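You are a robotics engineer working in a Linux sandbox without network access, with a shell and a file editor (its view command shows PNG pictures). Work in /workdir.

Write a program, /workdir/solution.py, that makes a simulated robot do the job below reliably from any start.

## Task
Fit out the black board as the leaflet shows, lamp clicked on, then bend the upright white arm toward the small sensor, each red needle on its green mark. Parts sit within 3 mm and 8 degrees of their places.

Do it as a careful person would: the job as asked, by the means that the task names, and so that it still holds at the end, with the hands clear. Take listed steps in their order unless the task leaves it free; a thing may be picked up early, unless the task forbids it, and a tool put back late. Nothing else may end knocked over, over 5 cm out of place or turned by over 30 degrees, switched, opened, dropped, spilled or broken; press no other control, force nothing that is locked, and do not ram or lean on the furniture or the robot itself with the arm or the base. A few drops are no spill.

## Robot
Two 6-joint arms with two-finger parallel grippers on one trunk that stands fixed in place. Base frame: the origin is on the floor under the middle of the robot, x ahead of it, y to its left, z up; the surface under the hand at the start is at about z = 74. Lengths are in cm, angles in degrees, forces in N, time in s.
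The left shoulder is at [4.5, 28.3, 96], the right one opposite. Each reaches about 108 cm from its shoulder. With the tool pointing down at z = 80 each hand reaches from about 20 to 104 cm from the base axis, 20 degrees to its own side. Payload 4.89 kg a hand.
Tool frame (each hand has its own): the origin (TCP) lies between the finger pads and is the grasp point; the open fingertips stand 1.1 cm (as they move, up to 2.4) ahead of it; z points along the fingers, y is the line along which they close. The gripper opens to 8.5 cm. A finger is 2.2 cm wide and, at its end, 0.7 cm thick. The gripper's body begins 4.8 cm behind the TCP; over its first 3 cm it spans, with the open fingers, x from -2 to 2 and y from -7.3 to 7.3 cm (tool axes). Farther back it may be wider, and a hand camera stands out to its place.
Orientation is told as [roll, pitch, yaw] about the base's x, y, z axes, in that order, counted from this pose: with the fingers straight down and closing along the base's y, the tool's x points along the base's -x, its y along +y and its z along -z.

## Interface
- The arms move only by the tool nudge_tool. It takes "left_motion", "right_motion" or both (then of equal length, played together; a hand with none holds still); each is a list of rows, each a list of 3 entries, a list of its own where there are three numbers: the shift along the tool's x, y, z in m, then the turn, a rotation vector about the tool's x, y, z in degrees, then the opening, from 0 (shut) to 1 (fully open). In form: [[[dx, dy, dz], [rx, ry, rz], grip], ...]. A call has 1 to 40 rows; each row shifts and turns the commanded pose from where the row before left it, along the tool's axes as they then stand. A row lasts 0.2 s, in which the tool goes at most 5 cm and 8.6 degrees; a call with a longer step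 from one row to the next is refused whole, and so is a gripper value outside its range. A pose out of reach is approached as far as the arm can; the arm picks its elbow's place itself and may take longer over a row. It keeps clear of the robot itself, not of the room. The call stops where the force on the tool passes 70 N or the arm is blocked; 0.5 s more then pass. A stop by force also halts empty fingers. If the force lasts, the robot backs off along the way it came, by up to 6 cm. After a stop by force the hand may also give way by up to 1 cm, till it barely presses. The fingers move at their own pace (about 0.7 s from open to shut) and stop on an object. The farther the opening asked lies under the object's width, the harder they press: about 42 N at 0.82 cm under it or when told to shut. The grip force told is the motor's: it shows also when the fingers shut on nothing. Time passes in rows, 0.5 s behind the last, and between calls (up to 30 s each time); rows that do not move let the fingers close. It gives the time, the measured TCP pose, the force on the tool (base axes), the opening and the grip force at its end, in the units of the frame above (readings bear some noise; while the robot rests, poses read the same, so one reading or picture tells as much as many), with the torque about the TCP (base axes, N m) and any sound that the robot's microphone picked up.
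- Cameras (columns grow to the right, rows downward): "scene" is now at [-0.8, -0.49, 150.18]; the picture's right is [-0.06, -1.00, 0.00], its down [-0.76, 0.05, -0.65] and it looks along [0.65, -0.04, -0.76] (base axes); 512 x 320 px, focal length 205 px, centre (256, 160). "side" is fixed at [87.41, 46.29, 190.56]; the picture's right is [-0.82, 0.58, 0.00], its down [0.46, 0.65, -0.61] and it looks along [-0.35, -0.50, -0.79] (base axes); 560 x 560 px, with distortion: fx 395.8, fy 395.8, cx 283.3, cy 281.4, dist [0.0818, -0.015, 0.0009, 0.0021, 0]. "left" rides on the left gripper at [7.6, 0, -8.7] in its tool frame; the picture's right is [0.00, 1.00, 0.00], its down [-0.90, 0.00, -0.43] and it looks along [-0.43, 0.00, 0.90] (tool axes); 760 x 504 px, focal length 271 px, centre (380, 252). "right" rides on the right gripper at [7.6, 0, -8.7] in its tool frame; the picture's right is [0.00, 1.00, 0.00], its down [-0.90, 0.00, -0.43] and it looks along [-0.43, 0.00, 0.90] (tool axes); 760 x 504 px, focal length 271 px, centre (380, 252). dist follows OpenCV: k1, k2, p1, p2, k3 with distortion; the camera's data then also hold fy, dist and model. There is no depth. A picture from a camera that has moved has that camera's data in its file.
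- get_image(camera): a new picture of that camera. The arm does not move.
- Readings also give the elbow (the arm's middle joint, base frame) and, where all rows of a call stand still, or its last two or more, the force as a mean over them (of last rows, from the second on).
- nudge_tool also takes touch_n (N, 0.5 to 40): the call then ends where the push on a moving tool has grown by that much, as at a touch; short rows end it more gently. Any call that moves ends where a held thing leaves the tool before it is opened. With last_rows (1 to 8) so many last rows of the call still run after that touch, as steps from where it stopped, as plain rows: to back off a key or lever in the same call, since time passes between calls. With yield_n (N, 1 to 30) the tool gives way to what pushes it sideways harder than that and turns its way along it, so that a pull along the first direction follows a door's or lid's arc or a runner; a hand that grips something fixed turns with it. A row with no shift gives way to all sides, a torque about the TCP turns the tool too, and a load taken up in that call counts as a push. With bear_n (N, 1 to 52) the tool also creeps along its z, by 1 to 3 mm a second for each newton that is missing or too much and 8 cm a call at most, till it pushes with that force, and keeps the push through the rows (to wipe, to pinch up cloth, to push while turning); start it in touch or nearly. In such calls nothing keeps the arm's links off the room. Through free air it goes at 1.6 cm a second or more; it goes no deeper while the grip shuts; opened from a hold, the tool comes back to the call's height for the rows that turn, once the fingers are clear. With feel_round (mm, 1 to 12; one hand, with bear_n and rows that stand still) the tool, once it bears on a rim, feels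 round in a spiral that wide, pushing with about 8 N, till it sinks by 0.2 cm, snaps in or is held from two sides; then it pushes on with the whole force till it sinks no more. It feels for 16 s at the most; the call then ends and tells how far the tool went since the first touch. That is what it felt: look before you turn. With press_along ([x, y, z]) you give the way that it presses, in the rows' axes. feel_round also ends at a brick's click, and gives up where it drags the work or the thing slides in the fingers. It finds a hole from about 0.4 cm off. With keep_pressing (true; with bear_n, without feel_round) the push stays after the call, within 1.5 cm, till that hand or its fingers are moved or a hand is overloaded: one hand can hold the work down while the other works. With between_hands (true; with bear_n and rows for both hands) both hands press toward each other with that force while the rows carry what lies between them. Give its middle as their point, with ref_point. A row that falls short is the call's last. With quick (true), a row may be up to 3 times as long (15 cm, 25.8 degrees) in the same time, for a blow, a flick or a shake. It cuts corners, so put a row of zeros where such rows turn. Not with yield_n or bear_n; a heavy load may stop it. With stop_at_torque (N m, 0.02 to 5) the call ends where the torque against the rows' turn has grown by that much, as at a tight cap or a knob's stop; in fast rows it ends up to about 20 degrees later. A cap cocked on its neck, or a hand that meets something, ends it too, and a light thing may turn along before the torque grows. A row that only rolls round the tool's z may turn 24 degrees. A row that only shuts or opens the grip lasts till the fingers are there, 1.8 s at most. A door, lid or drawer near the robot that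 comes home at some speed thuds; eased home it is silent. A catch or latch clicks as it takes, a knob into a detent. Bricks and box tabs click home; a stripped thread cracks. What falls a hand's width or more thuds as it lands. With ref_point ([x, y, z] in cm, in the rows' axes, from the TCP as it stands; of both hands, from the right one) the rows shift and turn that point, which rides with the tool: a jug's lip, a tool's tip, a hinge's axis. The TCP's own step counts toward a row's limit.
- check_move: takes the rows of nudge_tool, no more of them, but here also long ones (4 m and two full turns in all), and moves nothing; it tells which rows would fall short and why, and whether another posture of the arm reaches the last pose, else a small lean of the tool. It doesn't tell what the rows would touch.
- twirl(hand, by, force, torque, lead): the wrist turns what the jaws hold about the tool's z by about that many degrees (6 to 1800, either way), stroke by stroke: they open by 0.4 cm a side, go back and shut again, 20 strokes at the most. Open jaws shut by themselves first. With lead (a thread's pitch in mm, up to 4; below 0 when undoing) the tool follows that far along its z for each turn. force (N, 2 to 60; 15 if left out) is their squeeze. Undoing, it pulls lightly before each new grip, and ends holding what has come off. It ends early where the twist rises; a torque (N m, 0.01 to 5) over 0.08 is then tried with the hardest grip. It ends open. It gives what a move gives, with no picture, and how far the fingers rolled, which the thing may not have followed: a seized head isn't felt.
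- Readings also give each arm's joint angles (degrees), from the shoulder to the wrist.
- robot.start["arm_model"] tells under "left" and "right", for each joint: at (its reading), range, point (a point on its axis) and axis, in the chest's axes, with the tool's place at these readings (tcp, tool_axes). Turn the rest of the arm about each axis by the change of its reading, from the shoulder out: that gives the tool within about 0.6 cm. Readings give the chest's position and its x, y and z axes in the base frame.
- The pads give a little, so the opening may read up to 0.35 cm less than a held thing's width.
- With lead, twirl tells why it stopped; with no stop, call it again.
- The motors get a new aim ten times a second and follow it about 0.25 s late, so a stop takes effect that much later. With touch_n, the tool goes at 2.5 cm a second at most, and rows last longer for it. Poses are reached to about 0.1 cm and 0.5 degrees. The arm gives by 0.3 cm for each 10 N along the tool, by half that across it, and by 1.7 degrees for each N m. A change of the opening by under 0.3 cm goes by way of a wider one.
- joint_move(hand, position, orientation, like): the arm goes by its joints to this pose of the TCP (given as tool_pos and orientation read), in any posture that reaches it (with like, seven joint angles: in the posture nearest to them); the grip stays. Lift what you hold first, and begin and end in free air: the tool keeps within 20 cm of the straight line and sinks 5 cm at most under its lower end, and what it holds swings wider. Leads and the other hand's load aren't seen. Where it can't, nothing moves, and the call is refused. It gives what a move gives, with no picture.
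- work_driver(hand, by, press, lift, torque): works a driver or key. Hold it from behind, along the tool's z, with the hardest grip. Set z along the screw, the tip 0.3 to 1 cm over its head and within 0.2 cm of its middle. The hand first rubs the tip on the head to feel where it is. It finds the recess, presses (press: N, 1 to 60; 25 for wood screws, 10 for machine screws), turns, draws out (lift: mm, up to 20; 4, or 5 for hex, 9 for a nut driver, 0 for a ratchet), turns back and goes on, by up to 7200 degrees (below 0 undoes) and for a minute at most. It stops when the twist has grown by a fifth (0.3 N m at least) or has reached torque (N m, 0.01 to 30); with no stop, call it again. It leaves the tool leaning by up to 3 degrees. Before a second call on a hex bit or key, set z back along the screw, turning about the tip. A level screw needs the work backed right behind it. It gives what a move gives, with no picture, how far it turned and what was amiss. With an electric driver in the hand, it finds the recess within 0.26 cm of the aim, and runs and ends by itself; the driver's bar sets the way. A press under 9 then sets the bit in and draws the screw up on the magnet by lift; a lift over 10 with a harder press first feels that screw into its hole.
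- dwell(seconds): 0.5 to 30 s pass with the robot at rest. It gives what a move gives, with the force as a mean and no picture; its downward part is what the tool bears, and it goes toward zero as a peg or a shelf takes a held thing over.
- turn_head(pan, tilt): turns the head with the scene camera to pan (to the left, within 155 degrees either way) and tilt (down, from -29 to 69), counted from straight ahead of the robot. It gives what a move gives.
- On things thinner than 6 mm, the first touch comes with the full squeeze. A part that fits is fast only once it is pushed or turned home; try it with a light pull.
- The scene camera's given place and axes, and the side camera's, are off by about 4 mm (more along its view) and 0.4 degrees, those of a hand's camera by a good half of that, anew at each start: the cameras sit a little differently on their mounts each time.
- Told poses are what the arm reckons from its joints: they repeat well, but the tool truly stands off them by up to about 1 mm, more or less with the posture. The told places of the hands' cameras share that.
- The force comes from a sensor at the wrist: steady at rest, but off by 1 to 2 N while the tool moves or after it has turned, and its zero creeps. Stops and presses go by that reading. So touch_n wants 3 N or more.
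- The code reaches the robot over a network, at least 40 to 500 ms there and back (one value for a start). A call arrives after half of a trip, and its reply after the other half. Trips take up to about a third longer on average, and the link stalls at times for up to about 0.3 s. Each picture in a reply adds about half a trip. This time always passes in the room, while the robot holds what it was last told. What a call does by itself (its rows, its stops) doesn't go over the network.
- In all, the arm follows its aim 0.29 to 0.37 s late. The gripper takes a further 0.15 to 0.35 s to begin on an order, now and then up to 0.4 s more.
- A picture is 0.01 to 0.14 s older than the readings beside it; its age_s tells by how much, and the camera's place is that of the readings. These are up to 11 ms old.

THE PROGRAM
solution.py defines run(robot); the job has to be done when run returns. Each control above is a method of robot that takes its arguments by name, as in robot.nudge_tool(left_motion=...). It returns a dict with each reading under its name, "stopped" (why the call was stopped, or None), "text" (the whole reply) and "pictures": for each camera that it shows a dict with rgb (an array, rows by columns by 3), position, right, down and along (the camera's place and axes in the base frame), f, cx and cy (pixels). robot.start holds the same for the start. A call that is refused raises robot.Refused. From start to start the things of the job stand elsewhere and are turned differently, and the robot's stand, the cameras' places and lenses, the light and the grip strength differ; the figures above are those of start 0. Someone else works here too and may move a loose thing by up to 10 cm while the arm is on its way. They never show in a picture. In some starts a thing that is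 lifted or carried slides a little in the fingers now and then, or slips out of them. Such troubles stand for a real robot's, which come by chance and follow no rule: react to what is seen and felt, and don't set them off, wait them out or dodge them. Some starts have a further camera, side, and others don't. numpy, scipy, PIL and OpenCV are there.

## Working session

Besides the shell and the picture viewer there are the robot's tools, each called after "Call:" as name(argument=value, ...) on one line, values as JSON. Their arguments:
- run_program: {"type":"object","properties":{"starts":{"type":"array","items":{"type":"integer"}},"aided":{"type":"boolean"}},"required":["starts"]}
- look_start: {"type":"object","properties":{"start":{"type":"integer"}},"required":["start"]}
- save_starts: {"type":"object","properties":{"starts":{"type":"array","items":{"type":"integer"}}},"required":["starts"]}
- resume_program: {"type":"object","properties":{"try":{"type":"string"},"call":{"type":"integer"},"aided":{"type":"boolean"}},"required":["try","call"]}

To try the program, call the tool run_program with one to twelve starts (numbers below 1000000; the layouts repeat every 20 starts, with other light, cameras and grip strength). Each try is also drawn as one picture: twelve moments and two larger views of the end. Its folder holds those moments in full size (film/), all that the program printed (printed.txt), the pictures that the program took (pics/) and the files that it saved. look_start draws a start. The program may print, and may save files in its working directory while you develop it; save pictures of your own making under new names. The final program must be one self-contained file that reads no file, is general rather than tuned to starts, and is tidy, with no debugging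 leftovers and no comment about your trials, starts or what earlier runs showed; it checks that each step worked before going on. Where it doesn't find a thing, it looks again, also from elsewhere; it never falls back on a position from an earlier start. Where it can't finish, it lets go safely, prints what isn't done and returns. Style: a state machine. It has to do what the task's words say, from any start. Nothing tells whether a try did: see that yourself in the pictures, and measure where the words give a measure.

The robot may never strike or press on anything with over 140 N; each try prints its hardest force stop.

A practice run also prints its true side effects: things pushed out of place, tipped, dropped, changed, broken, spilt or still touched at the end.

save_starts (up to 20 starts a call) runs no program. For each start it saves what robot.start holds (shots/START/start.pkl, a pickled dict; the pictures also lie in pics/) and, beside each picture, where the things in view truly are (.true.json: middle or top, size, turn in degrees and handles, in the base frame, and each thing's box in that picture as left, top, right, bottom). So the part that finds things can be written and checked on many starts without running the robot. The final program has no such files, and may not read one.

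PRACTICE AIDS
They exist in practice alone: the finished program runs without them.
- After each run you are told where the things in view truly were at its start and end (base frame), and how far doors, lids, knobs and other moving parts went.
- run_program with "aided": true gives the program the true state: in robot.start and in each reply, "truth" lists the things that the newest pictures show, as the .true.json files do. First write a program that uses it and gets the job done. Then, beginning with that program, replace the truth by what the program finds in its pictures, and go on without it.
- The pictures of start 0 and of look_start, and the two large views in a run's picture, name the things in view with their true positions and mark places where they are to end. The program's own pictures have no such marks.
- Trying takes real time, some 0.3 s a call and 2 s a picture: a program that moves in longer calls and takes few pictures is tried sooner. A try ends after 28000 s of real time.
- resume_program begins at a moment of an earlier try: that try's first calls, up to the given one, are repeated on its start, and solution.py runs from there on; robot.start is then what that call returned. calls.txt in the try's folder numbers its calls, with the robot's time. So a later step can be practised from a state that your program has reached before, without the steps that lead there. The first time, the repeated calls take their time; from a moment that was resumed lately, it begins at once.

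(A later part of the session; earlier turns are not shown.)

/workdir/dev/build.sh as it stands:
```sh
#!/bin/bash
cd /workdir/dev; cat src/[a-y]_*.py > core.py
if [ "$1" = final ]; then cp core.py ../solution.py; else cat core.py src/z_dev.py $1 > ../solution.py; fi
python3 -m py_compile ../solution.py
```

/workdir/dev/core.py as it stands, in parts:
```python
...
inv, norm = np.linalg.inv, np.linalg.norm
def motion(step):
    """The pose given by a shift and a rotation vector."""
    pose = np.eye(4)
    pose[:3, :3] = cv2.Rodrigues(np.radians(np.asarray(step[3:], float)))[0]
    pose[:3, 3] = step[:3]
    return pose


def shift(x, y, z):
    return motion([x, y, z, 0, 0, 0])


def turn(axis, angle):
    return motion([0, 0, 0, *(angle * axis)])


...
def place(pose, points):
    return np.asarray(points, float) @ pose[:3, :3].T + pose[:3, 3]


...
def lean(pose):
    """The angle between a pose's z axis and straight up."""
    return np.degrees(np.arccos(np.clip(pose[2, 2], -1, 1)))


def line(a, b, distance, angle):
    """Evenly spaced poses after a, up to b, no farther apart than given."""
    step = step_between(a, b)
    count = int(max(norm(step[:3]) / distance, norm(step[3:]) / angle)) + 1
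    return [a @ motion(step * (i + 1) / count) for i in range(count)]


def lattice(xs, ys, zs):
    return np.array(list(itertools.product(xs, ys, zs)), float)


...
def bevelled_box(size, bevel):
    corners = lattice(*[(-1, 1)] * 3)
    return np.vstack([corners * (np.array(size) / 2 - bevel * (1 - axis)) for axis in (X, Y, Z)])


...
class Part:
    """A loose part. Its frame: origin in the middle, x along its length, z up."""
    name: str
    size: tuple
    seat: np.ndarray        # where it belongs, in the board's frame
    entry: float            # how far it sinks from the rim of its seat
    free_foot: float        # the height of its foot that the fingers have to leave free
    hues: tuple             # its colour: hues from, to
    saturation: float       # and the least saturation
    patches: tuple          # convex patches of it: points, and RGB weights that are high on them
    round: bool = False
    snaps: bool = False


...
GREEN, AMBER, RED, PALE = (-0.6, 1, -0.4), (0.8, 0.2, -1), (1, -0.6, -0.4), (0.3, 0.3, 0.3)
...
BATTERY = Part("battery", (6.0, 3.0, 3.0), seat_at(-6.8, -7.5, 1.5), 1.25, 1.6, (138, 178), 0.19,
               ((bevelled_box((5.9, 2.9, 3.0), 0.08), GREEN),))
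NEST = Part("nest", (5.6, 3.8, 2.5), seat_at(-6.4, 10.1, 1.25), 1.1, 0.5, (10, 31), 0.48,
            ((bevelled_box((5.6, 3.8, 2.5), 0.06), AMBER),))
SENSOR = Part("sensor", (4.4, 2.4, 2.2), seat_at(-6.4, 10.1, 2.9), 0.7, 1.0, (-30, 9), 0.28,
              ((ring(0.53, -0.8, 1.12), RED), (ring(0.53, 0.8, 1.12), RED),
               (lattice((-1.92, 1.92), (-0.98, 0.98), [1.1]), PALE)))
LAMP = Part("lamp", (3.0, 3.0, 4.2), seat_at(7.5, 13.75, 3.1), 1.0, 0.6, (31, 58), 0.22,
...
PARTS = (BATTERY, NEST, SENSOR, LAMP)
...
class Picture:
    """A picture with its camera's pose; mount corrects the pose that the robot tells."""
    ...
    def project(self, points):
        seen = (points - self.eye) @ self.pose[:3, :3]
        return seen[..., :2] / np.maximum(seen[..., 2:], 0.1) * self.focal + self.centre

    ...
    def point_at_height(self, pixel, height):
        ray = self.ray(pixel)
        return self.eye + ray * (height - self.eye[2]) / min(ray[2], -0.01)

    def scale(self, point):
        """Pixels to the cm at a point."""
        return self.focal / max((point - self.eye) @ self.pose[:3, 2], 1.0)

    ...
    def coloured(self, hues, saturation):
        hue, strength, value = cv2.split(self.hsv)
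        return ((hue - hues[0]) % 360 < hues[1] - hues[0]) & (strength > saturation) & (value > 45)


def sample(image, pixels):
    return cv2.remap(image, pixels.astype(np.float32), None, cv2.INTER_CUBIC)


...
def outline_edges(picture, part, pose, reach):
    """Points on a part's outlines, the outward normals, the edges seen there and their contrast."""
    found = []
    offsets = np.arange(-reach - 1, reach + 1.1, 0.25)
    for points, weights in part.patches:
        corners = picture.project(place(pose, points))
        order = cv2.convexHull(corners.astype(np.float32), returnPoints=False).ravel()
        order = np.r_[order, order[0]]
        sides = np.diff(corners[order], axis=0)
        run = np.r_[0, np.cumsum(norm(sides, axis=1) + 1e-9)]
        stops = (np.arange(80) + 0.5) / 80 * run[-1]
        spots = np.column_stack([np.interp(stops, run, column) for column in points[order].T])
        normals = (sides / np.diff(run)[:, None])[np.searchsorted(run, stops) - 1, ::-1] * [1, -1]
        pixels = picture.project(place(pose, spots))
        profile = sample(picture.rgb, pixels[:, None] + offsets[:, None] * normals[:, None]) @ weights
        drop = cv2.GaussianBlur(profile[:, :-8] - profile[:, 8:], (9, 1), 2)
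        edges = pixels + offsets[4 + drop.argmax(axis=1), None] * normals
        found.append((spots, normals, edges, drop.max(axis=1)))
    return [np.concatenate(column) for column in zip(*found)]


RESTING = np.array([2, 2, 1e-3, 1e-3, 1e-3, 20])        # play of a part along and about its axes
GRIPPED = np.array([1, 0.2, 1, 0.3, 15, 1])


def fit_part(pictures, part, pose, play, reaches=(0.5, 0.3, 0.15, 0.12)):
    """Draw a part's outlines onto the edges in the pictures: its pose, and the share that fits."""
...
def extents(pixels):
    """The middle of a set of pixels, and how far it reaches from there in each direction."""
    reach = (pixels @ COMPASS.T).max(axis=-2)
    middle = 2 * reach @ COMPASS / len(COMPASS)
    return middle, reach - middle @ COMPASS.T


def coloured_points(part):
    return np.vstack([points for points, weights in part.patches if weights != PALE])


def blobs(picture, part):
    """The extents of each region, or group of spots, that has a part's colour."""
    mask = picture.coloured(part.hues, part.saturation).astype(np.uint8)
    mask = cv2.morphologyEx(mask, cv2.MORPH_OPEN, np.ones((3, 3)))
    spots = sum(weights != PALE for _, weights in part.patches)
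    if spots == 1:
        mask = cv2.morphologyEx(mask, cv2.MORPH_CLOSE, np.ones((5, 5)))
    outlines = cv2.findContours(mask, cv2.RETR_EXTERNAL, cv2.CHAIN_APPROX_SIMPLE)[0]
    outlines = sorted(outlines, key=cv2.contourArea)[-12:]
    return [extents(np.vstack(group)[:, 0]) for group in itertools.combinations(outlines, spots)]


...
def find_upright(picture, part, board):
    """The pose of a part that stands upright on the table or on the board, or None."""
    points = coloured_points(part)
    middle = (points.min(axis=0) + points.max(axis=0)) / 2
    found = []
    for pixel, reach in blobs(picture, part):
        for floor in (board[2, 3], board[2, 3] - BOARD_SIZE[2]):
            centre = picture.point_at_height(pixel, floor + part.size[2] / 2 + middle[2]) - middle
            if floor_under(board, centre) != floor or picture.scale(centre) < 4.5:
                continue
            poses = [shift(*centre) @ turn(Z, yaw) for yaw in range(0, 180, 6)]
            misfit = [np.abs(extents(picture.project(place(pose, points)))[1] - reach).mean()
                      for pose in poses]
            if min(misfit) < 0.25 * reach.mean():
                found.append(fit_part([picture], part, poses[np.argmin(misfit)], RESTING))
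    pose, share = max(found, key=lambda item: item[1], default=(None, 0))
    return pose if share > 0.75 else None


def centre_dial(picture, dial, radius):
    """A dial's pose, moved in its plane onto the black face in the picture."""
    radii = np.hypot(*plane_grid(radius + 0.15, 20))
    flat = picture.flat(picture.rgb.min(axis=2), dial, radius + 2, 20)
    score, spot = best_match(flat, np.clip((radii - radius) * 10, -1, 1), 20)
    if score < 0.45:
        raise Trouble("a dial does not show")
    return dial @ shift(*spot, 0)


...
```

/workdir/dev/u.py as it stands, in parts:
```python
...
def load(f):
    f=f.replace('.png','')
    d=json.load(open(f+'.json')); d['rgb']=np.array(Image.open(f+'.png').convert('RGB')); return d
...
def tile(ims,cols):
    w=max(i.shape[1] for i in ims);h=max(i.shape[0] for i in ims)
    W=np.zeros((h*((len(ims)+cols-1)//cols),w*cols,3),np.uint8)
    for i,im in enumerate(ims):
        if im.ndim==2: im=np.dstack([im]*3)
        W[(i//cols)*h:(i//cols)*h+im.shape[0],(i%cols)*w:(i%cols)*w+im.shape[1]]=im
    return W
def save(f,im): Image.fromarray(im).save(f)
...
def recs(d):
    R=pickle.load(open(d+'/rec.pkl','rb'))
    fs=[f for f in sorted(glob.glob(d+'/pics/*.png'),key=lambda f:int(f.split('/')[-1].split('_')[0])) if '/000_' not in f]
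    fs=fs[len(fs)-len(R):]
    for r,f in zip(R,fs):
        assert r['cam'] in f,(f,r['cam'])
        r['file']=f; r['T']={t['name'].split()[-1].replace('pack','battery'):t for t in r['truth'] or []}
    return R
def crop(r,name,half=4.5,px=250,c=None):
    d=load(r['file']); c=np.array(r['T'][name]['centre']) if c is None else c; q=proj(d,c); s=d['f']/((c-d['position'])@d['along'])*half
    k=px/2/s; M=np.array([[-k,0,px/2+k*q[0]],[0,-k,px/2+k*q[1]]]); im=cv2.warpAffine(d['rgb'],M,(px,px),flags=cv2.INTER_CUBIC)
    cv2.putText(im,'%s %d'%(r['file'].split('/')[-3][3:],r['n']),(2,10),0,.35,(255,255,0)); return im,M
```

Call:
run_program(starts=[14,15,16,17,18,19,3,4,5,8], aided=true)

```text
start 14: the program ran to its end; ended at 224 s after 128 calls; force stops 0; side effects: none; picture: runs/009_start14/film.png
truly, at the start (base frame, cm): battery pack middle [54.6, -18.6, 75.5], turned -78.0 degrees; sensor nest middle [82.0, 29.1, 75.2], turned 107.0 degrees; small target sensor middle [52.6, 11.1, 75.1], turned 102.0 degrees; warning lamp middle [62.8, -28.7, 76.1], turned 34.0 degrees; teaching arm elbow middle [74.0, -8.8, 100.2], turned to -0.0 degrees (shut -15.0, open 90.0); teaching arm wrist middle [74.0, -8.8, 108.7], turned to -0.0 degrees (shut -15.0, open 90.0); teaching arm shoulder middle [73.9, -8.8, 89.5], turned to 0.0 degrees (shut -15.0, open 60.0); teaching arm turret middle [73.8, -8.8, 82.2], turned to 0.0 degrees (shut -30.0, open 60.0)
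truly, at the end (base frame, cm): battery pack middle [60.9, -7.0, 78.2], turned 71.0 degrees; sensor nest middle [66.9, 12.2, 77.4], turned -102.0 degrees; small target sensor middle [57.9, 11.2, 76.7], turned 98.0 degrees; warning lamp middle [64.4, 0.5, 77.0], turned -1.0 degrees; large setting master middle [53.1, 65.2, 75.8], turned -90.0 degrees; vacuum manifold middle [56.5, -80.3, 74.6], turned -90.0 degrees; wrist adapter middle [56.5, -89.8, 77.5], turned -90.0 degrees; blue tray middle [78.3, 73.7, 75.4], turned -90.0 degrees
truly, parts that move: teaching arm elbow turns from -15 (shut) to 90 (open) degrees: -0 at the start, -0 to -0 on the way, -0 at the end; teaching arm wrist turns from -15 (shut) to 90 (open) degrees: -0 at the start, -0 to -0 on the way, -0 at the end; teaching arm shoulder turns from -15 (shut) to 60 (open) degrees: 0 at the start, 0 to 0 on the way, 0 at the end; teaching arm turret turns from -30 (shut) to 60 (open) degrees: 0 at the start, 0 to 0 on the way, 0 at the end

start 15: the program ran to its end; ended at 250 s after 131 calls; force stops 0; side effects: none; picture: runs/009_start15/film.png
truly, at the start (base frame, cm): battery pack middle [66.8, -37.7, 75.5], turned -123.0 degrees; sensor nest middle [55.8, 11.7, 75.2], turned 146.0 degrees; small target sensor middle [69.7, 18.5, 75.1], turned 105.0 degrees; warning lamp middle [60.5, -6.1, 76.1], turned 110.0 degrees; teaching arm elbow middle [79.0, -13.8, 100.2], turned to -0.0 degrees (shut -15.0, open 90.0); teaching arm wrist middle [79.0, -13.8, 108.7], turned to -0.0 degrees (shut -15.0, open 90.0); teaching arm shoulder middle [78.9, -13.8, 89.5], turned to 0.0 degrees (shut -15.0, open 60.0); teaching arm turret middle [78.8, -13.8, 82.2], turned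 to 0.0 degrees (shut -30.0, open 60.0); leaflet middle [102.9, 12.7, 87.3], turned -82.0 degrees
truly, at the end (base frame, cm): battery pack middle [66.8, -13.8, 78.2], turned -95.0 degrees; sensor nest middle [62.4, 8.8, 76.7], turned -144.0 degrees; small target sensor middle [69.2, 20.1, 75.1], turned 167.0 degrees; warning lamp middle [62.4, -4.3, 77.6], turned 116.0 degrees; large setting master middle [58.1, 60.2, 75.8], turned -90.0 degrees; vacuum manifold middle [61.5, -85.3, 74.6], turned -90.0 degrees
truly, parts that move: teaching arm elbow turns from -15 (shut) to 90 (open) degrees: -0 at the start, -0 to -0 on the way, -0 at the end; teaching arm wrist turns from -15 (shut) to 90 (open) degrees: -0 at the start, -0 to -0 on the way, -0 at the end; teaching arm shoulder turns from -15 (shut) to 60 (open) degrees: 0 at the start, 0 to 0 on the way, 0 at the end; teaching arm turret turns from -30 (shut) to 60 (open) degrees: 0 at the start, 0 to 0 on the way, 0 at the end

start 16: the program ran to its end; ended at 225 s after 134 calls; force stops 0; side effects: none; picture: runs/009_start16/film.png
truly, at the start (base frame, cm): battery pack middle [66.9, -17.5, 75.5], turned -88.0 degrees; sensor nest middle [55.6, 44.5, 75.2], turned -158.0 degrees; small target sensor middle [41.9, 27.4, 75.1], turned 116.0 degrees; warning lamp middle [44.4, -17.7, 76.1], turned -102.0 degrees; teaching arm elbow middle [64.0, 1.2, 100.2], turned to -0.0 degrees (shut -15.0, open 90.0); teaching arm wrist middle [64.0, 1.2, 108.7], turned to -0.0 degrees (shut -15.0, open 90.0); teaching arm shoulder middle [63.9, 1.2, 89.5], turned to 0.0 degrees (shut -15.0, open 60.0); teaching arm turret middle [63.9, 1.2, 82.2], turned to 0.0 degrees (shut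 -30.0, open 60.0); leaflet middle [83.2, 22.2, 87.3], turned -95.0 degrees
truly, at the end (base frame, cm): battery pack middle [51.7, 5.2, 78.3], turned 90.0 degrees; sensor nest middle [50.3, 31.4, 76.2], turned -125.0 degrees; small target sensor middle [49.3, 23.5, 76.6], turned -133.0 degrees; warning lamp middle [44.0, -4.0, 75.5], turned -77.0 degrees; vacuum manifold middle [46.5, -70.3, 74.6], turned -90.0 degrees; large setting master middle [43.1, 75.2, 75.8], turned -90.0 degrees; wrist adapter middle [46.5, -79.8, 77.5], turned -90.0 degrees; blue tray middle [68.3, 83.7, 75.4], turned -90.0 degrees
truly, parts that move: teaching arm elbow turns from -15 (shut) to 90 (open) degrees: -0 at the start, -0 to -0 on the way, -0 at the end; teaching arm wrist turns from -15 (shut) to 90 (open) degrees: -0 at the start, -0 to -0 on the way, -0 at the end; teaching arm shoulder turns from -15 (shut) to 60 (open) degrees: 0 at the start, 0 to 0 on the way, 0 at the end; teaching arm turret turns from -30 (shut) to 60 (open) degrees: 0 at the start, 0 to 0 on the way, 0 at the end

start 17: the program ran to its end; ended at 220 s after 131 calls; force stops 0; side effects: none; picture: runs/009_start17/film.png
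truly, at the start (base frame, cm): battery pack middle [43.4, -18.5, 75.5], turned -133.0 degrees; sensor nest middle [53.2, 43.1, 75.2], turned 110.0 degrees; small target sensor middle [68.5, 39.8, 75.1], turned -125.0 degrees; warning lamp middle [61.9, -16.4, 76.1], turned -120.0 degrees; teaching arm elbow middle [64.0, -3.8, 100.2], turned to -0.0 degrees (shut -15.0, open 90.0); teaching arm wrist middle [64.0, -3.8, 108.7], turned to -0.0 degrees (shut -15.0, open 90.0); teaching arm shoulder middle [63.9, -3.8, 89.5], turned to 0.0 degrees (shut -15.0, open 60.0); teaching arm turret middle [63.9, -3.8, 82.2], turned to 0.0 degrees (shut -30.0, open 60.0); leaflet middle [86.0, 31.3, 87.3], turned -98.0 degrees
truly, at the end (base frame, cm): battery pack middle [47.1, -10.4, 77.0], turned -116.0 degrees; sensor nest middle [51.8, 25.7, 76.3], turned -151.0 degrees; small target sensor middle [55.9, 19.2, 76.7], turned -105.0 degrees; warning lamp middle [55.1, 8.8, 77.6], turned -113.0 degrees; large setting master middle [43.1, 70.2, 75.8], turned -90.0 degrees; vacuum manifold middle [46.5, -75.3, 74.6], turned -90.0 degrees; wrist adapter middle [46.5, -84.8, 77.5], turned -90.0 degrees; blue tray middle [68.3, 78.7, 75.4], turned -90.0 degrees
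truly, parts that move: teaching arm elbow turns from -15 (shut) to 90 (open) degrees: -0 at the start, -0 to -0 on the way, -0 at the end; teaching arm wrist turns from -15 (shut) to 90 (open) degrees: -0 at the start, -0 to -0 on the way, -0 at the end; teaching arm shoulder turns from -15 (shut) to 60 (open) degrees: 0 at the start, 0 to 0 on the way, 0 at the end; teaching arm turret turns from -30 (shut) to 60 (open) degrees: 0 at the start, 0 to 0 on the way, 0 at the end

start 18: the program ran to its end; ended at 223 s after 136 calls; force stops 0; side effects: none; picture: runs/009_start18/film.png
truly, at the start (base frame, cm): battery pack middle [57.1, 1.7, 75.5], turned -51.0 degrees; sensor nest middle [58.2, 16.4, 75.2], turned -33.0 degrees; small target sensor middle [78.6, 21.4, 75.1], turned -1.0 degrees; warning lamp middle [61.3, -27.5, 76.1], turned 123.0 degrees; teaching arm wrist middle [79.0, -13.8, 108.7], turned to -0.0 degrees (shut -15.0, open 90.0); teaching arm elbow middle [79.0, -13.8, 100.2], turned to -0.0 degrees (shut -15.0, open 90.0); teaching arm shoulder middle [78.9, -13.8, 89.5], turned to 0.0 degrees (shut -15.0, open 60.0); teaching arm turret middle [78.8, -13.8, 82.2], turned to 0.0 degrees (shut -30.0, open 60.0)
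truly, at the end (base frame, cm): battery pack middle [60.5, -5.5, 76.5], turned 21.0 degrees; sensor nest middle [63.3, 15.8, 76.2], turned 19.0 degrees; small target sensor middle [69.3, 9.2, 76.6], turned 74.0 degrees; warning lamp middle [72.6, 9.1, 76.9], turned -18.0 degrees; large setting master middle [58.1, 60.2, 75.8], turned -90.0 degrees; vacuum manifold middle [61.5, -85.3, 74.6], turned -90.0 degrees
truly, parts that move: teaching arm wrist turns from -15 (shut) to 90 (open) degrees: -0 at the start, -0 to -0 on the way, -0 at the end; teaching arm elbow turns from -15 (shut) to 90 (open) degrees: -0 at the start, -0 to -0 on the way, -0 at the end; teaching arm shoulder turns from -15 (shut) to 60 (open) degrees: 0 at the start, 0 to 0 on the way, 0 at the end; teaching arm turret turns from -30 (shut) to 60 (open) degrees: 0 at the start, 0 to 0 on the way, 0 at the end

start 19: the program ran to its end; ended at 226 s after 131 calls; force stops 0; side effects: none; picture: runs/009_start19/film.png
truly, at the start (base frame, cm): battery pack middle [44.5, -27.6, 75.5], turned 155.0 degrees; sensor nest middle [43.3, 10.5, 75.2], turned 48.0 degrees; small target sensor middle [44.2, -3.5, 75.1], turned -151.0 degrees; warning lamp middle [69.4, -26.3, 76.1], turned 104.0 degrees; teaching arm elbow middle [64.0, -13.8, 100.2], turned to -0.0 degrees (shut -15.0, open 90.0); teaching arm wrist middle [64.0, -13.8, 108.7], turned to -0.0 degrees (shut -15.0, open 90.0); teaching arm shoulder middle [63.9, -13.8, 89.5], turned to 0.0 degrees (shut -15.0, open 60.0); leaflet middle [81.4, 31.2, 87.3], turned -72.0 degrees; teaching arm turret middle [63.8, -13.8, 82.2], turned to 0.0 degrees (shut -30.0, open 60.0)
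truly, at the end (base frame, cm): battery pack middle [51.4, -11.9, 78.2], turned -99.0 degrees; sensor nest middle [45.3, 10.0, 76.0], turned 90.0 degrees; small target sensor middle [43.0, 2.1, 75.2], turned -104.0 degrees; warning lamp middle [54.8, -1.5, 77.6], turned 115.0 degrees; large setting master middle [43.1, 60.2, 75.8], turned -90.0 degrees; blue tray middle [68.3, 68.7, 75.4], turned -90.0 degrees; vacuum manifold middle [46.5, -85.3, 74.6], turned -90.0 degrees
truly, parts that move: teaching arm elbow turns from -15 (shut) to 90 (open) degrees: -0 at the start, -0 to -0 on the way, -0 at the end; teaching arm wrist turns from -15 (shut) to 90 (open) degrees: -0 at the start, -0 to -0 on the way, -0 at the end; teaching arm shoulder turns from -15 (shut) to 60 (open) degrees: 0 at the start, 0 to 0 on the way, 0 at the end; teaching arm turret turns from -30 (shut) to 60 (open) degrees: 0 at the start, 0 to 0 on the way, 0 at the end

start 3: the program ran to its end; ended at 212 s after 130 calls; force stops 0; side effects: none; picture: runs/009_start3/film.png
truly, at the start (base frame, cm): battery pack middle [52.4, -22.6, 75.5], turned -154.0 degrees; sensor nest middle [62.9, 26.5, 75.2], turned -152.0 degrees; small target sensor middle [75.3, 16.1, 75.1], turned 4.0 degrees; warning lamp middle [55.5, -1.3, 76.1], turned -80.0 degrees; teaching arm elbow middle [74.0, -13.8, 100.2], turned to -0.0 degrees (shut -15.0, open 90.0); teaching arm wrist middle [74.0, -13.8, 108.7], turned to -0.0 degrees (shut -15.0, open 90.0); teaching arm shoulder middle [73.9, -13.8, 89.5], turned to 0.0 degrees (shut -15.0, open 60.0); teaching arm turret middle [73.8, -13.8, 82.2], turned to 0.0 degrees (shut -30.0, open 60.0)
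truly, at the end (base frame, cm): battery pack middle [57.4, -16.3, 77.0], turned -122.0 degrees; sensor nest middle [62.4, 13.9, 76.7], turned -114.0 degrees; small target sensor middle [67.6, 7.9, 76.6], turned 89.0 degrees; warning lamp middle [57.1, -0.3, 77.6], turned -80.0 degrees; large setting master middle [53.1, 60.2, 75.8], turned -90.0 degrees; vacuum manifold middle [56.5, -85.3, 74.6], turned -90.0 degrees; blue tray middle [78.3, 68.7, 75.4], turned -90.0 degrees
truly, parts that move: teaching arm elbow turns from -15 (shut) to 90 (open) degrees: -0 at the start, -0 to -0 on the way, -0 at the end; teaching arm wrist turns from -15 (shut) to 90 (open) degrees: -0 at the start, -0 to -0 on the way, -0 at the end; teaching arm shoulder turns from -15 (shut) to 60 (open) degrees: 0 at the start, 0 to 0 on the way, 0 at the end; teaching arm turret turns from -30 (shut) to 60 (open) degrees: 0 at the start, 0 to 0 on the way, 0 at the end

start 4: the program ran to its end; ended at 231 s after 129 calls; force stops 0; side effects: none; picture: runs/009_start4/film.png
truly, at the start (base frame, cm): battery pack middle [51.2, -10.9, 75.5], turned -23.0 degrees; sensor nest middle [50.0, 47.8, 75.2], turned 164.0 degrees; small target sensor middle [46.1, 37.6, 75.1], turned 153.0 degrees; warning lamp middle [41.1, 3.8, 76.1], turned -51.0 degrees; teaching arm wrist middle [64.0, 1.2, 108.7], turned to -0.0 degrees (shut -15.0, open 90.0); teaching arm elbow middle [64.0, 1.2, 100.2], turned to -0.0 degrees (shut -15.0, open 90.0); teaching arm shoulder middle [63.9, 1.2, 89.5], turned to 0.0 degrees (shut -15.0, open 60.0); teaching arm turret middle [63.9, 1.2, 82.2], turned to 0.0 degrees (shut -30.0, open 60.0); leaflet middle [86.8, 32.5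, 87.3], turned -106.0 degrees; large setting master middle [43.1, 75.2, 75.8], turned -90.0 degrees
truly, at the end (base frame, cm): battery pack middle [51.6, 3.3, 78.2], turned 82.0 degrees; sensor nest middle [52.3, 25.3, 76.7], turned -96.0 degrees; small target sensor middle [47.4, 28.6, 76.6], turned -155.0 degrees; warning lamp middle [63.7, 23.1, 77.3], turned -58.0 degrees; vacuum manifold middle [46.5, -70.3, 74.6], turned -90.0 degrees; large setting master middle [43.1, 75.2, 75.8], turned -90.0 degrees; wrist adapter middle [46.5, -79.8, 77.5], turned -90.0 degrees; blue tray middle [68.3, 83.7, 75.4], turned -90.0 degrees
truly, parts that move: teaching arm wrist turns from -15 (shut) to 90 (open) degrees: -0 at the start, -0 to -0 on the way, -0 at the end; teaching arm elbow turns from -15 (shut) to 90 (open) degrees: -0 at the start, -0 to -0 on the way, -0 at the end; teaching arm shoulder turns from -15 (shut) to 60 (open) degrees: 0 at the start, 0 to 0 on the way, 0 at the end; teaching arm turret turns from -30 (shut) to 60 (open) degrees: 0 at the start, 0 to 0 on the way, 0 at the end

start 5: the program ran to its end; ended at 277 s after 126 calls; force stops 0; side effects: none; picture: runs/009_start5/film.png
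truly, at the start (base frame, cm): battery pack middle [43.2, 1.5, 75.5], turned -48.0 degrees; sensor nest middle [55.4, 27.4, 75.2], turned 75.0 degrees; small target sensor middle [43.1, 37.9, 75.1], turned 79.0 degrees; warning lamp middle [50.9, -21.7, 76.1], turned 77.0 degrees; teaching arm wrist middle [64.0, -8.8, 108.7], turned to -0.0 degrees (shut -15.0, open 90.0); teaching arm elbow middle [64.0, -8.8, 100.2], turned to -0.0 degrees (shut -15.0, open 90.0); teaching arm shoulder middle [63.9, -8.8, 89.5], turned to 0.0 degrees (shut -15.0, open 60.0); teaching arm turret middle [63.8, -8.8, 82.2], turned to 0.0 degrees (shut -30.0, open 60.0); leaflet middle [83.2, 19.4, 87.3], turned -86.0 degrees; large setting master middle [43.1, 65.2, 75.8], turned -90.0 degrees
truly, at the end (base frame, cm): battery pack middle [42.8, -1.9, 75.5], turned 74.0 degrees; sensor nest middle [57.6, 8.4, 76.7], turned 93.0 degrees; small target sensor middle [50.0, 19.0, 76.6], turned 35.0 degrees; warning lamp middle [49.4, -18.1, 75.5], turned -10.0 degrees; large setting master middle [43.1, 65.2, 75.8], turned -90.0 degrees; vacuum manifold middle [46.5, -80.3, 74.6], turned -90.0 degrees; blue tray middle [68.3, 73.7, 75.4], turned -90.0 degrees; wrist adapter middle [46.5, -89.8, 77.5], turned -90.0 degrees
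truly, parts that move: teaching arm wrist turns from -15 (shut) to 90 (open) degrees: -0 at the start, -0 to -0 on the way, -0 at the end; teaching arm elbow turns from -15 (shut) to 90 (open) degrees: -0 at the start, -0 to -0 on the way, -0 at the end; teaching arm shoulder turns from -15 (shut) to 60 (open) degrees: 0 at the start, 0 to 0 on the way, 0 at the end; teaching arm turret turns from -30 (shut) to 60 (open) degrees: 0 at the start, 0 to 0 on the way, 0 at the end

start 8: the program ran to its end; ended at 250 s after 134 calls; force stops 0; side effects: none; picture: runs/009_start8/film.png
truly, at the start (base frame, cm): battery pack middle [55.5, -34.4, 75.5], turned 169.0 degrees; sensor nest middle [63.9, 27.4, 75.2], turned 159.0 degrees; small target sensor middle [47.0, 23.7, 75.1], turned -91.0 degrees; warning lamp middle [41.6, -15.4, 76.1], turned 78.0 degrees; teaching arm elbow middle [64.0, -13.7, 100.2], turned to -0.0 degrees (shut -15.0, open 90.0); teaching arm wrist middle [64.0, -13.7, 108.7], turned to -0.0 degrees (shut -15.0, open 90.0); teaching arm shoulder middle [63.9, -13.7, 89.5], turned to 0.0 degrees (shut -15.0, open 60.0); teaching arm turret middle [63.9, -13.7, 82.2], turned to 0.0 degrees (shut -30.0, open 60.0); leaflet middle [81.4, 7.6, 87.3], turned -83.0 degrees; large setting master middle [43.1, 60.2, 75.8], turned -90.0 degrees
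truly, at the end (base frame, cm): battery pack middle [52.0, -12.6, 78.2], turned -97.0 degrees; sensor nest middle [54.1, 9.3, 77.4], turned -106.0 degrees; small target sensor middle [45.7, 20.9, 75.1], turned 74.0 degrees; warning lamp middle [58.5, 11.3, 76.9], turned -21.0 degrees; large setting master middle [43.1, 60.2, 75.8], turned -90.0 degrees; blue tray middle [68.3, 68.8, 75.4], turned -90.0 degrees; vacuum manifold middle [46.5, -85.3, 74.6], turned -90.0 degrees
truly, parts that move: teaching arm elbow turns from -15 (shut) to 90 (open) degrees: -0 at the start, -0 to -0 on the way, -0 at the end; teaching arm wrist turns from -15 (shut) to 90 (open) degrees: -0 at the start, -0 to -0 on the way, -0 at the end; teaching arm shoulder turns from -15 (shut) to 60 (open) degrees: 0 at the start, 0 to 0 on the way, 0 at the end; teaching arm turret turns from -30 (shut) to 60 (open) degrees: 0 at the start, 0 to 0 on the way, 0 at the end
```

```bash
cd /workdir/dev && cat > t6.py <<'E'
import u,glob,cv2
ims=[]
for part in ('battery','nest','sensor','lamp'):
  for d in sorted(glob.glob('../runs/009_start*')):
    R=[r for r in u.recs(d) if r['state']=='study' and r['part']==part and part in r['T']]
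    if not R: print('none',d,part); continue
    r=R[len(R)//2]; im=u.crop(r,part,5,160)[0]; cv2.putText(im,'n%d tilt %d'%(len(R),r['T'][part]['tilt']),(2,155),0,.45,(255,0,255)); ims.append(im)
u.save('/tmp/a.png',u.tile(ims,10))
E
python3 t6.py
```

```text
(no output)
```

View /tmp/a.png

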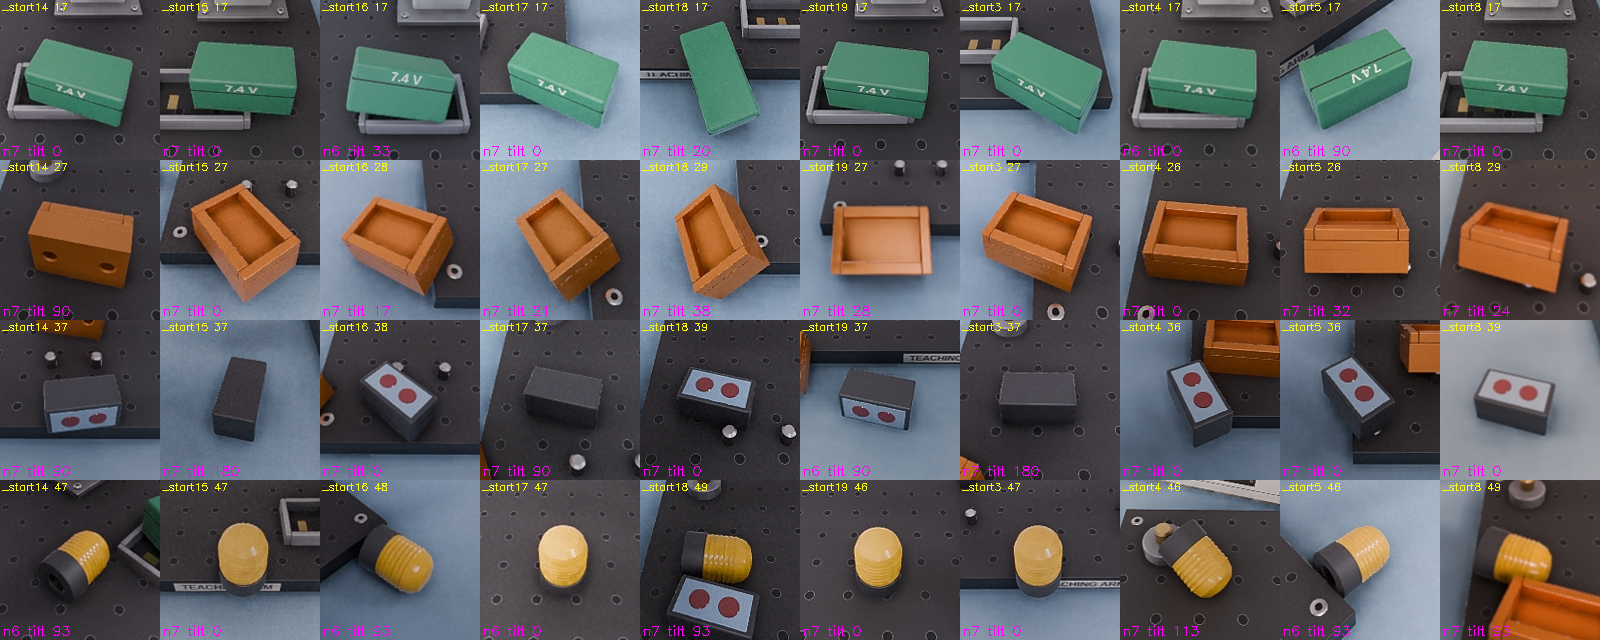

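```bash
cd /workdir/dev && cat > moves.py <<'E'
import u,glob,sys,numpy as np
np.set_printoptions(suppress=True,precision=1,linewidth=200)
for d in sys.argv[1:]:
    last={}; touched=set()
    for r in u.recs(d):
        for k,t in r['T'].items():
            if 'now' in t: continue
            if k in last and k not in touched and np.linalg.norm(np.subtract(t['centre'],last[k][0]['centre']))>0.5:
                q=last[k][1]
                print(d[-11:],k,'moved',np.subtract(t['centre'],last[k][0]['centre']),'yaw',t['yaw']-last[k][0]['yaw'],'between',q['n'],q['state'],q['part'],'and',r['n'],r['state'],r['part'])
            last[k]=(t,r)
        if r['state']=='grasp': touched.add(r['part'])
E
python3 moves.py ../runs/00[789]_start*; grep -c "left the tool" ../runs/009*/log.txt | tr '\n' ' '
```

```text
/007_start0 battery moved [ 7.5 -6.2  0. ] yaw 12.0 between 11 approach battery and 12 search battery
009_start16 nest moved [-5.8  0.7  0. ] yaw 12.0 between 19 study battery and 20 approach nest
009_start16 nest moved [-1.6  0.2  0. ] yaw 0.0 between 20 approach nest and 21 approach nest
009_start18 nest moved [3.1 5.7 0. ] yaw 10.0 between 20 study battery and 21 approach nest
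/009_start8 nest moved [4.  6.3 0.1] yaw 5.0 between 20 study battery and 21 approach nest
/009_start8 nest moved [ 1.   1.5 -0.1] yaw 5.0 between 21 approach nest and 22 search nest
../runs/009_start14/log.txt:0 ../runs/009_start15/log.txt:0 ../runs/009_start16/log.txt:0 ../runs/009_start17/log.txt:0 ../runs/009_start18/log.txt:0 ../runs/009_start19/log.txt:0 ../runs/009_start3/log.txt:0 ../runs/009_start4/log.txt:0 ../runs/009_start5/log.txt:0 ../runs/009_start8/log.txt:0 
```

```bash
cd /workdir/dev && python3 - <<'E'
import re
s=open('src/a_model.py').read()
s=s.replace('''    patches: tuple          # convex patches of it: points, and RGB weights that are high on them
''','''    patches: tuple          # convex patches of it: points, and RGB weights that are high on them
    seam: tuple = ()        # a line along it that tells which way is up: y, z, and its face's roll
''')
s=s.replace("((bevelled_box((5.9, 2.9, 3.0), 0.08), GREEN),))","((bevelled_box((5.93, 2.92, 3.0), 0.08), GREEN),), seam=(-1.48, 0.6, 90))")
s=s.replace("((bevelled_box((5.6, 3.8, 2.5), 0.06), AMBER),))","((bevelled_box((5.6, 3.8, 2.5), 0.06), AMBER),), seam=(1.25, 1.25, 0))")
s=s.replace("(lattice((-1.92, 1.92), (-0.98, 0.98), [1.1]), PALE)))","(lattice((-1.9, 1.9), (-0.97, 0.97), [1.1]), PALE)), seam=(0.97, 1.1, 0))")
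open('src/a_model.py','w').write(s)
s=open('src/b_vision.py').read()
s=s.replace('''GRIPPED = np.array([1, 0.2, 1, 0.3, 15, 1])
''','''GRIPPED = np.array([1, 0.2, 1, 0.3, 15, 1])
LOOSE = np.array([2, 2, 2, 30, 30, 30])
''')
s=s.replace('''def centre_dial(''','''def right_way_up(pictures, part, pose):
    """Of the poses that give a part the same outline, the one whose seams show best."""
    if not part.seam:
        return pose
    y, z, roll = part.seam
    strip = lattice(np.linspace(-1.5, 1.5, 15), np.linspace(-0.2, 0.2, 9), [0]).reshape(15, 9, 3)

    def evidence(pose):
        total = 0.0
        for picture, yaw in itertools.product(pictures, (0, 180)):
            face = pose @ turn(Z, yaw) @ shift(0, y, z) @ turn(X, roll)
            sight = place(inv(face), picture.eye)
            if sight[2] > 0.3 * norm(sight):
                profile = np.median(sample(picture.grey, picture.project(place(face, strip))), axis=0)
                total += min(np.ptp(profile) / (profile.max() + 1), 0.25) - 0.08
        return total

    middle = shift(*coloured_middle(part))
    rolls = range(0, 360, 90 if part.size[1] == part.size[2] else 180)
    return max((pose @ middle @ turn(X, roll) @ inv(middle) for roll in rolls),
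               key=lambda pose: evidence(pose) + 0.02 * pose[2, 2])


def find_fallen(pictures, part, board):
    """The pose of a part that lies in any way, from its colour in several pictures, or None."""
    points = coloured_points(part) - coloured_middle(part)
    seen = [(picture, *blob) for picture in pictures for blob in blobs(picture, part)]
    if not seen:
        return None
    spots = np.array([picture.point_at_height(pixel, board[2, 3] + height)
                      for picture, pixel, _ in seen for height in np.arange(-0.6, 5.5, 0.2)])
    votes = np.array([
        np.maximum(1 - norm(picture.project(spots) - pixel, axis=1) / picture.scale(spots) / 0.7, 0)
        * (np.abs(reach.max() / picture.scale(spots) / norm(points, axis=1).max() - 0.9) < 0.35)
        for picture, pixel, reach in seen])
    turns = Rotation.random(1500, random_state=0).as_matrix()
    for _ in range(3):
        best = votes.sum(axis=0).argmax()
        agreeing = list(itertools.compress(seen, votes[:, best]))
        votes[votes[:, best] > 0] = 0
        views = list({picture: None for picture, *_ in agreeing})
        if len(views) < 2:
            continue
        clouds = spots[best] + points @ turns.transpose(0, 2, 1)
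        misfit = sum(np.minimum(np.abs(extents(picture.project(clouds))[1] / reach - 1).mean(axis=1), 0.25)
                     for picture, _, reach in agreeing)
        fits = []
        for rotation in Rotation.from_matrix(turns[np.argsort(misfit)[:4]]).as_rotvec(degrees=True):
            guess = motion([*spots[best], *rotation]) @ shift(*-coloured_middle(part))
            fits.append(fit_part(views, part, guess, LOOSE))
        pose, share = max(fits, key=lambda item: item[1])
        if share > 0.65:
            return right_way_up(pictures, part, pose)
    return None


def centre_dial(''')
s=s.replace('''def blobs(''','''def coloured_middle(part):
    points = coloured_points(part)
    return (points.min(axis=0) + points.max(axis=0)) / 2


def blobs(''')
s=s.replace('''    points = coloured_points(part)
    middle = (points.min(axis=0) + points.max(axis=0)) / 2
    found = []''','''    points, middle = coloured_points(part), coloured_middle(part)
    found = []''')
s=s.replace("return self.focal / max((point - self.eye) @ self.pose[:3, 2], 1.0)","return self.focal / np.maximum((point - self.eye) @ self.pose[:3, 2], 1.0)")
open('src/b_vision.py','w').write(s)
E
./build.sh; cat > t7.py <<'E'
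import core
from core import *
import u,glob,time,sys
np.set_printoptions(suppress=True,precision=2,linewidth=200)
P={p.name:p for p in PARTS}; ims=[]; last=[]
f=core.fit_part
def g(*a,**k):
    r=f(*a,**k); last.append((round(r[1],2),len(a[0]))); return r
core.fit_part=g
def draw(r,p,part,pose,px=160):
    im,M=u.crop(r,part.name,5,px)
    if pose is not None:
        C=lattice(*[(-.5,.5)]*3); q=p.project(place(pose,C*part.size))@M[:,:2].T+M[:,2]
        for i in range(8):
            for j in range(i):
                if abs(C[i]-C[j]).sum()==1: cv2.line(im,tuple(q[i].round().astype(int)),tuple(q[j].round().astype(int)),(255,0,255) if C[i,2]+C[j,2]>.5 else (0,255,255),1)
    return im
if __name__=='__main__':
 for name in P:
  for d in sorted(glob.glob('../runs/009_start*')):
    R=[r for r in u.recs(d) if r['state']=='study' and r['part']==name]
    pics=[Picture(u.load(r['file']),r['mount']) for r in R]; t=time.time(); last.clear()
    pose=find_fallen(pics,P[name],R[0]['board']); k=len(R)//2; T=R[k]['T'][name]
    print(name,d[-7:],None if pose is None else (pose[:3,3]-T['centre'],round(lean(pose))),T['tilt'],max(last,default=0),'%.1fs'%(time.time()-t), 'drift',np.ptp([r['T'][name]['centre'] for r in R if name in r['T']],axis=0).max().round(1))
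    ims.append(draw(R[k],pics[k],P[name],pose))
 u.save('/tmp/a.png',u.tile(ims,10))
E
python3 t7.py
```

```text
battery start14 (array([ 0.05, -0.03, -0.01]), 1) 0 (np.float64(0.98), 7) 0.2s drift 0.0
battery start15 (array([0.03, 0.02, 0.05]), 1) 0 (np.float64(0.95), 7) 0.2s drift 0.0
battery start16 (array([ 0.05, -0.05, -0.03]), 34) 33 (np.float64(0.98), 6) 0.2s drift 0.0
battery start17 (array([ 0.09, -0.  ,  0.08]), 1) 0 (np.float64(0.97), 7) 0.2s drift 0.0
battery start18 (array([ 0.09, -0.04,  0.25]), 20) 20 (np.float64(0.96), 7) 0.2s drift 0.0
battery start19 (array([-0.06,  0.12, -0.08]), 1) 0 (np.float64(1.0), 7) 0.2s drift 0.0
battery _start3 (array([-0.11, -0.09,  0.01]), 1) 0 (np.float64(0.96), 7) 0.2s drift 0.0
battery _start4 (array([-0.05, -0.04,  0.02]), 0) 0 (np.float64(0.99), 6) 0.2s drift 0.0
battery _start5 (array([0.02, 0.07, 0.11]), 91) 90 (np.float64(0.94), 6) 0.2s drift 0.0
battery _start8 (array([0.08, 0.11, 0.09]), 1) 0 (np.float64(0.99), 7) 0.2s drift 0.0
nest start14 (array([-0.15, -0.11,  0.09]), 90) 90 (np.float64(0.99), 7) 0.2s drift 0.0
nest start15 (array([-0.03, -0.03,  0.18]), 0) 0 (np.float64(1.0), 7) 0.2s drift 0.0
nest start16 (array([-0.08,  0.16,  0.08]), 16) 17 (np.float64(0.99), 7) 0.2s drift 0.0
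nest start17 (array([-0.1 ,  0.09,  0.05]), 21) 21 (np.float64(1.0), 7) 0.2s drift 0.0
nest start18 (array([ 0.14, -0.08,  0.11]), 38) 38 (np.float64(0.99), 7) 0.2s drift 0.0
nest start19 (array([-0.06, -0.07,  0.04]), 28) 28 (np.float64(0.99), 7) 0.2s drift 0.0
nest _start3 (array([0.14, 0.03, 0.15]), 0) 0 (np.float64(0.98), 7) 0.2s drift 0.0
nest _start4 (array([0.07, 0.08, 0.19]), 0) 0 (np.float64(1.0), 7) 0.2s drift 0.0
nest _start5 (array([-0.05,  0.06,  0.06]), 31) 32 (np.float64(1.0), 7) 0.2s drift 0.0
nest _start8 (array([-0.1 , -0.07,  0.05]), 23) 24 (np.float64(0.98), 7) 0.2s drift 0.0
sensor start14 None 90 0 0.0s drift 0.0
sensor start15 None 180 0 0.0s drift 0.0
sensor start16 (array([-0.04,  0.21,  0.17]), 0) 0 (np.float64(1.0), 7) 0.3s drift 0.0
sensor start17 (array([-0.06,  0.07,  0.16]), 89) 90 (np.float64(0.98), 2) 0.1s drift 0.0
sensor start18 (array([ 0.08, -0.04,  0.21]), 0) 0 (np.float64(1.0), 7) 0.3s drift 0.0
sensor start19 (array([-0.09,  0.12,  0.  ]), 90) 90 (np.float64(1.0), 2) 0.1s drift 0.0
sensor _start3 None 180 0 0.0s drift 0.0
sensor _start4 (array([0.14, 0.14, 0.15]), 0) 0 (np.float64(1.0), 7) 0.3s drift 0.0
sensor _start5 (array([0.02, 0.09, 0.14]), 1) 0 (np.float64(1.0), 7) 0.3s drift 0.0
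sensor _start8 (array([-0.08, -0.01,  0.07]), 0) 0 (np.float64(1.0), 7) 0.3s drift 0.0
lamp start14 None 93 (np.float64(0.53), 2) 0.4s drift 0.0
lamp start15 (array([-0.04, -0.07,  0.29]), 0) 0 (np.float64(0.97), 7) 0.4s drift 0.0
lamp start16 (array([-0.1 ,  0.13,  0.15]), 97) 93 (np.float64(0.83), 6) 0.3s drift 0.0
lamp start17 (array([ 0.06, -0.01,  0.43]), 179) 0 (np.float64(0.85), 6) 0.3s drift 0.0
lamp start18 None 93 (np.float64(0.64), 2) 0.5s drift 0.0
lamp start19 (array([-0.06,  0.09,  0.29]), 180) 0 (np.float64(0.94), 7) 0.4s drift 0.0
lamp _start3 (array([0.08, 0.07, 0.23]), 0) 0 (np.float64(0.98), 7) 0.3s drift 0.0
lamp _start4 (array([0.02, 0.02, 0.13]), 115) 113 (np.float64(0.72), 7) 0.3s drift 0.0
lamp _start5 None 93 (np.float64(0.52), 2) 0.4s drift 0.0
lamp _start8 (array([-0.09, -0.13,  0.12]), 94) 93 (np.float64(0.74), 7) 0.3s drift 0.0
```

View /tmp/a.png

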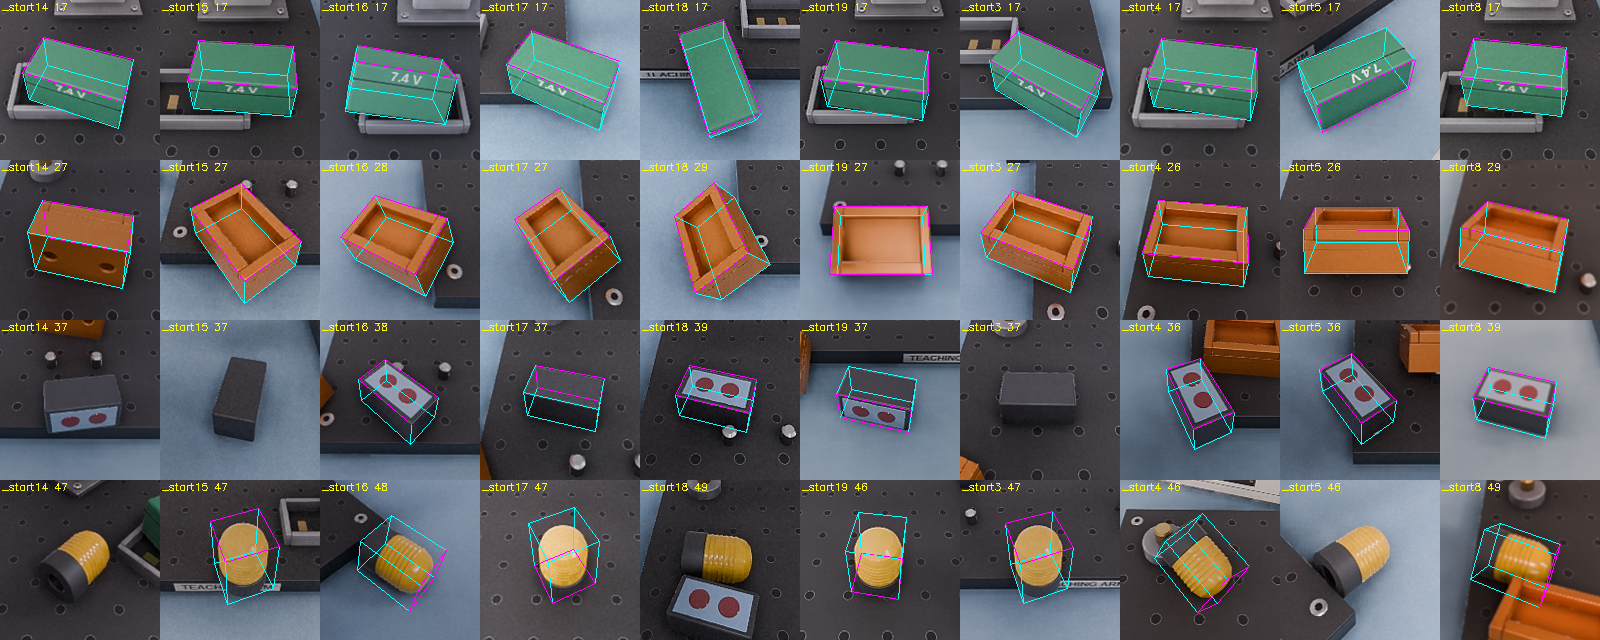

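```bash
cd /workdir/dev && python3 - <<'E'
s=open('src/b_vision.py').read()
s=s.replace('''        pixels = picture.project(place(pose, spots))
        profile =''','''        if part.round and place(inv(pose), picture.eye)[2] < points[0, 2]:
            spots[np.isclose(spots[:, 2], points[0, 2]), :2] *= -1      # its foot hides the far rim
        pixels = picture.project(place(pose, spots))
        profile =''')
s=s.replace('''        for rotation in Rotation.from_matrix(turns[np.argsort(misfit)[:4]]).as_rotvec(degrees=True):
            guess = motion([*spots[best], *rotation]) @ shift(*-coloured_middle(part))
            fits.append(fit_part(views, part, guess, LOOSE))
''','''        for rotation in Rotation.from_matrix(turns[np.argsort(misfit)[:5]]).as_rotvec(degrees=True):
            for roll in (0, 180):
                guess = motion([*spots[best], *rotation]) @ turn(X, roll) @ shift(*-coloured_middle(part))
                fits.append(fit_part(views, part, guess, LOOSE, (0.8, 0.5, 0.3, 0.15, 0.12)))
''')
open('src/b_vision.py','w').write(s)
E
./build.sh; python3 t7.py | tail -20; cat > t8.py <<'E'
from core import *
import u,glob
ims=[]
for s in (14,17,19,3):
    R=[r for r in u.recs('../runs/009_start%d'%s) if r['state']=='study' and r['part']=='sensor']
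    for r in (R+R)[:7]:
        p=Picture(u.load(r['file']),r['mount']); im,M=u.crop(r,'sensor',4,200)
        m=cv2.warpAffine(p.coloured(SENSOR.hues,SENSOR.saturation).astype(np.uint8),M,(200,200)); im[(m-cv2.erode(m,None))>0]=(0,255,0); ims.append(im)
u.save('/tmp/b.png',u.tile(ims,7))
E
python3 t8.py
```

```text
sensor start14 None 90 0 0.0s drift 0.0
sensor start15 None 180 0 0.0s drift 0.0
sensor start16 (array([-0.04,  0.21,  0.17]), 0) 0 (np.float64(1.0), 7) 0.7s drift 0.0
sensor start17 (array([-0.06,  0.07,  0.15]), 89) 90 (np.float64(1.0), 2) 0.2s drift 0.0
sensor start18 (array([ 0.08, -0.04,  0.21]), 0) 0 (np.float64(1.0), 7) 0.7s drift 0.0
sensor start19 (array([-0.09,  0.12,  0.  ]), 90) 90 (np.float64(1.0), 2) 0.2s drift 0.0
sensor _start3 None 180 0 0.0s drift 0.0
sensor _start4 (array([0.14, 0.14, 0.17]), 0) 0 (np.float64(1.0), 7) 0.7s drift 0.0
sensor _start5 (array([0.02, 0.09, 0.14]), 1) 0 (np.float64(1.0), 7) 0.7s drift 0.0
sensor _start8 (array([-0.08, -0.01,  0.07]), 0) 0 (np.float64(1.0), 7) 0.7s drift 0.0
lamp start14 None 93 (np.float64(0.63), 2) 0.7s drift 0.0
lamp start15 (array([-0.04, -0.07,  0.29]), 0) 0 (np.float64(0.98), 7) 0.6s drift 0.0
lamp start16 (array([-0.1 ,  0.13,  0.13]), 96) 93 (np.float64(0.92), 6) 0.5s drift 0.0
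lamp start17 (array([0.05, 0.01, 0.2 ]), 1) 0 (np.float64(0.95), 6) 0.5s drift 0.0
lamp start18 (array([ 0.  , -0.2 ,  0.35]), 104) 93 (np.float64(0.74), 7) 0.6s drift 0.0
lamp start19 (array([-0.08,  0.1 ,  0.08]), 0) 0 (np.float64(0.99), 7) 0.6s drift 0.0
lamp _start3 (array([0.08, 0.06, 0.23]), 0) 0 (np.float64(0.98), 7) 0.6s drift 0.0
lamp _start4 (array([0.02, 0.01, 0.12]), 115) 113 (np.float64(0.86), 7) 0.6s drift 0.0
lamp _start5 None 93 (np.float64(0.63), 6) 0.7s drift 0.0
lamp _start8 (array([-0.09, -0.13,  0.11]), 93) 93 (np.float64(0.86), 7) 0.7s drift 0.0
```

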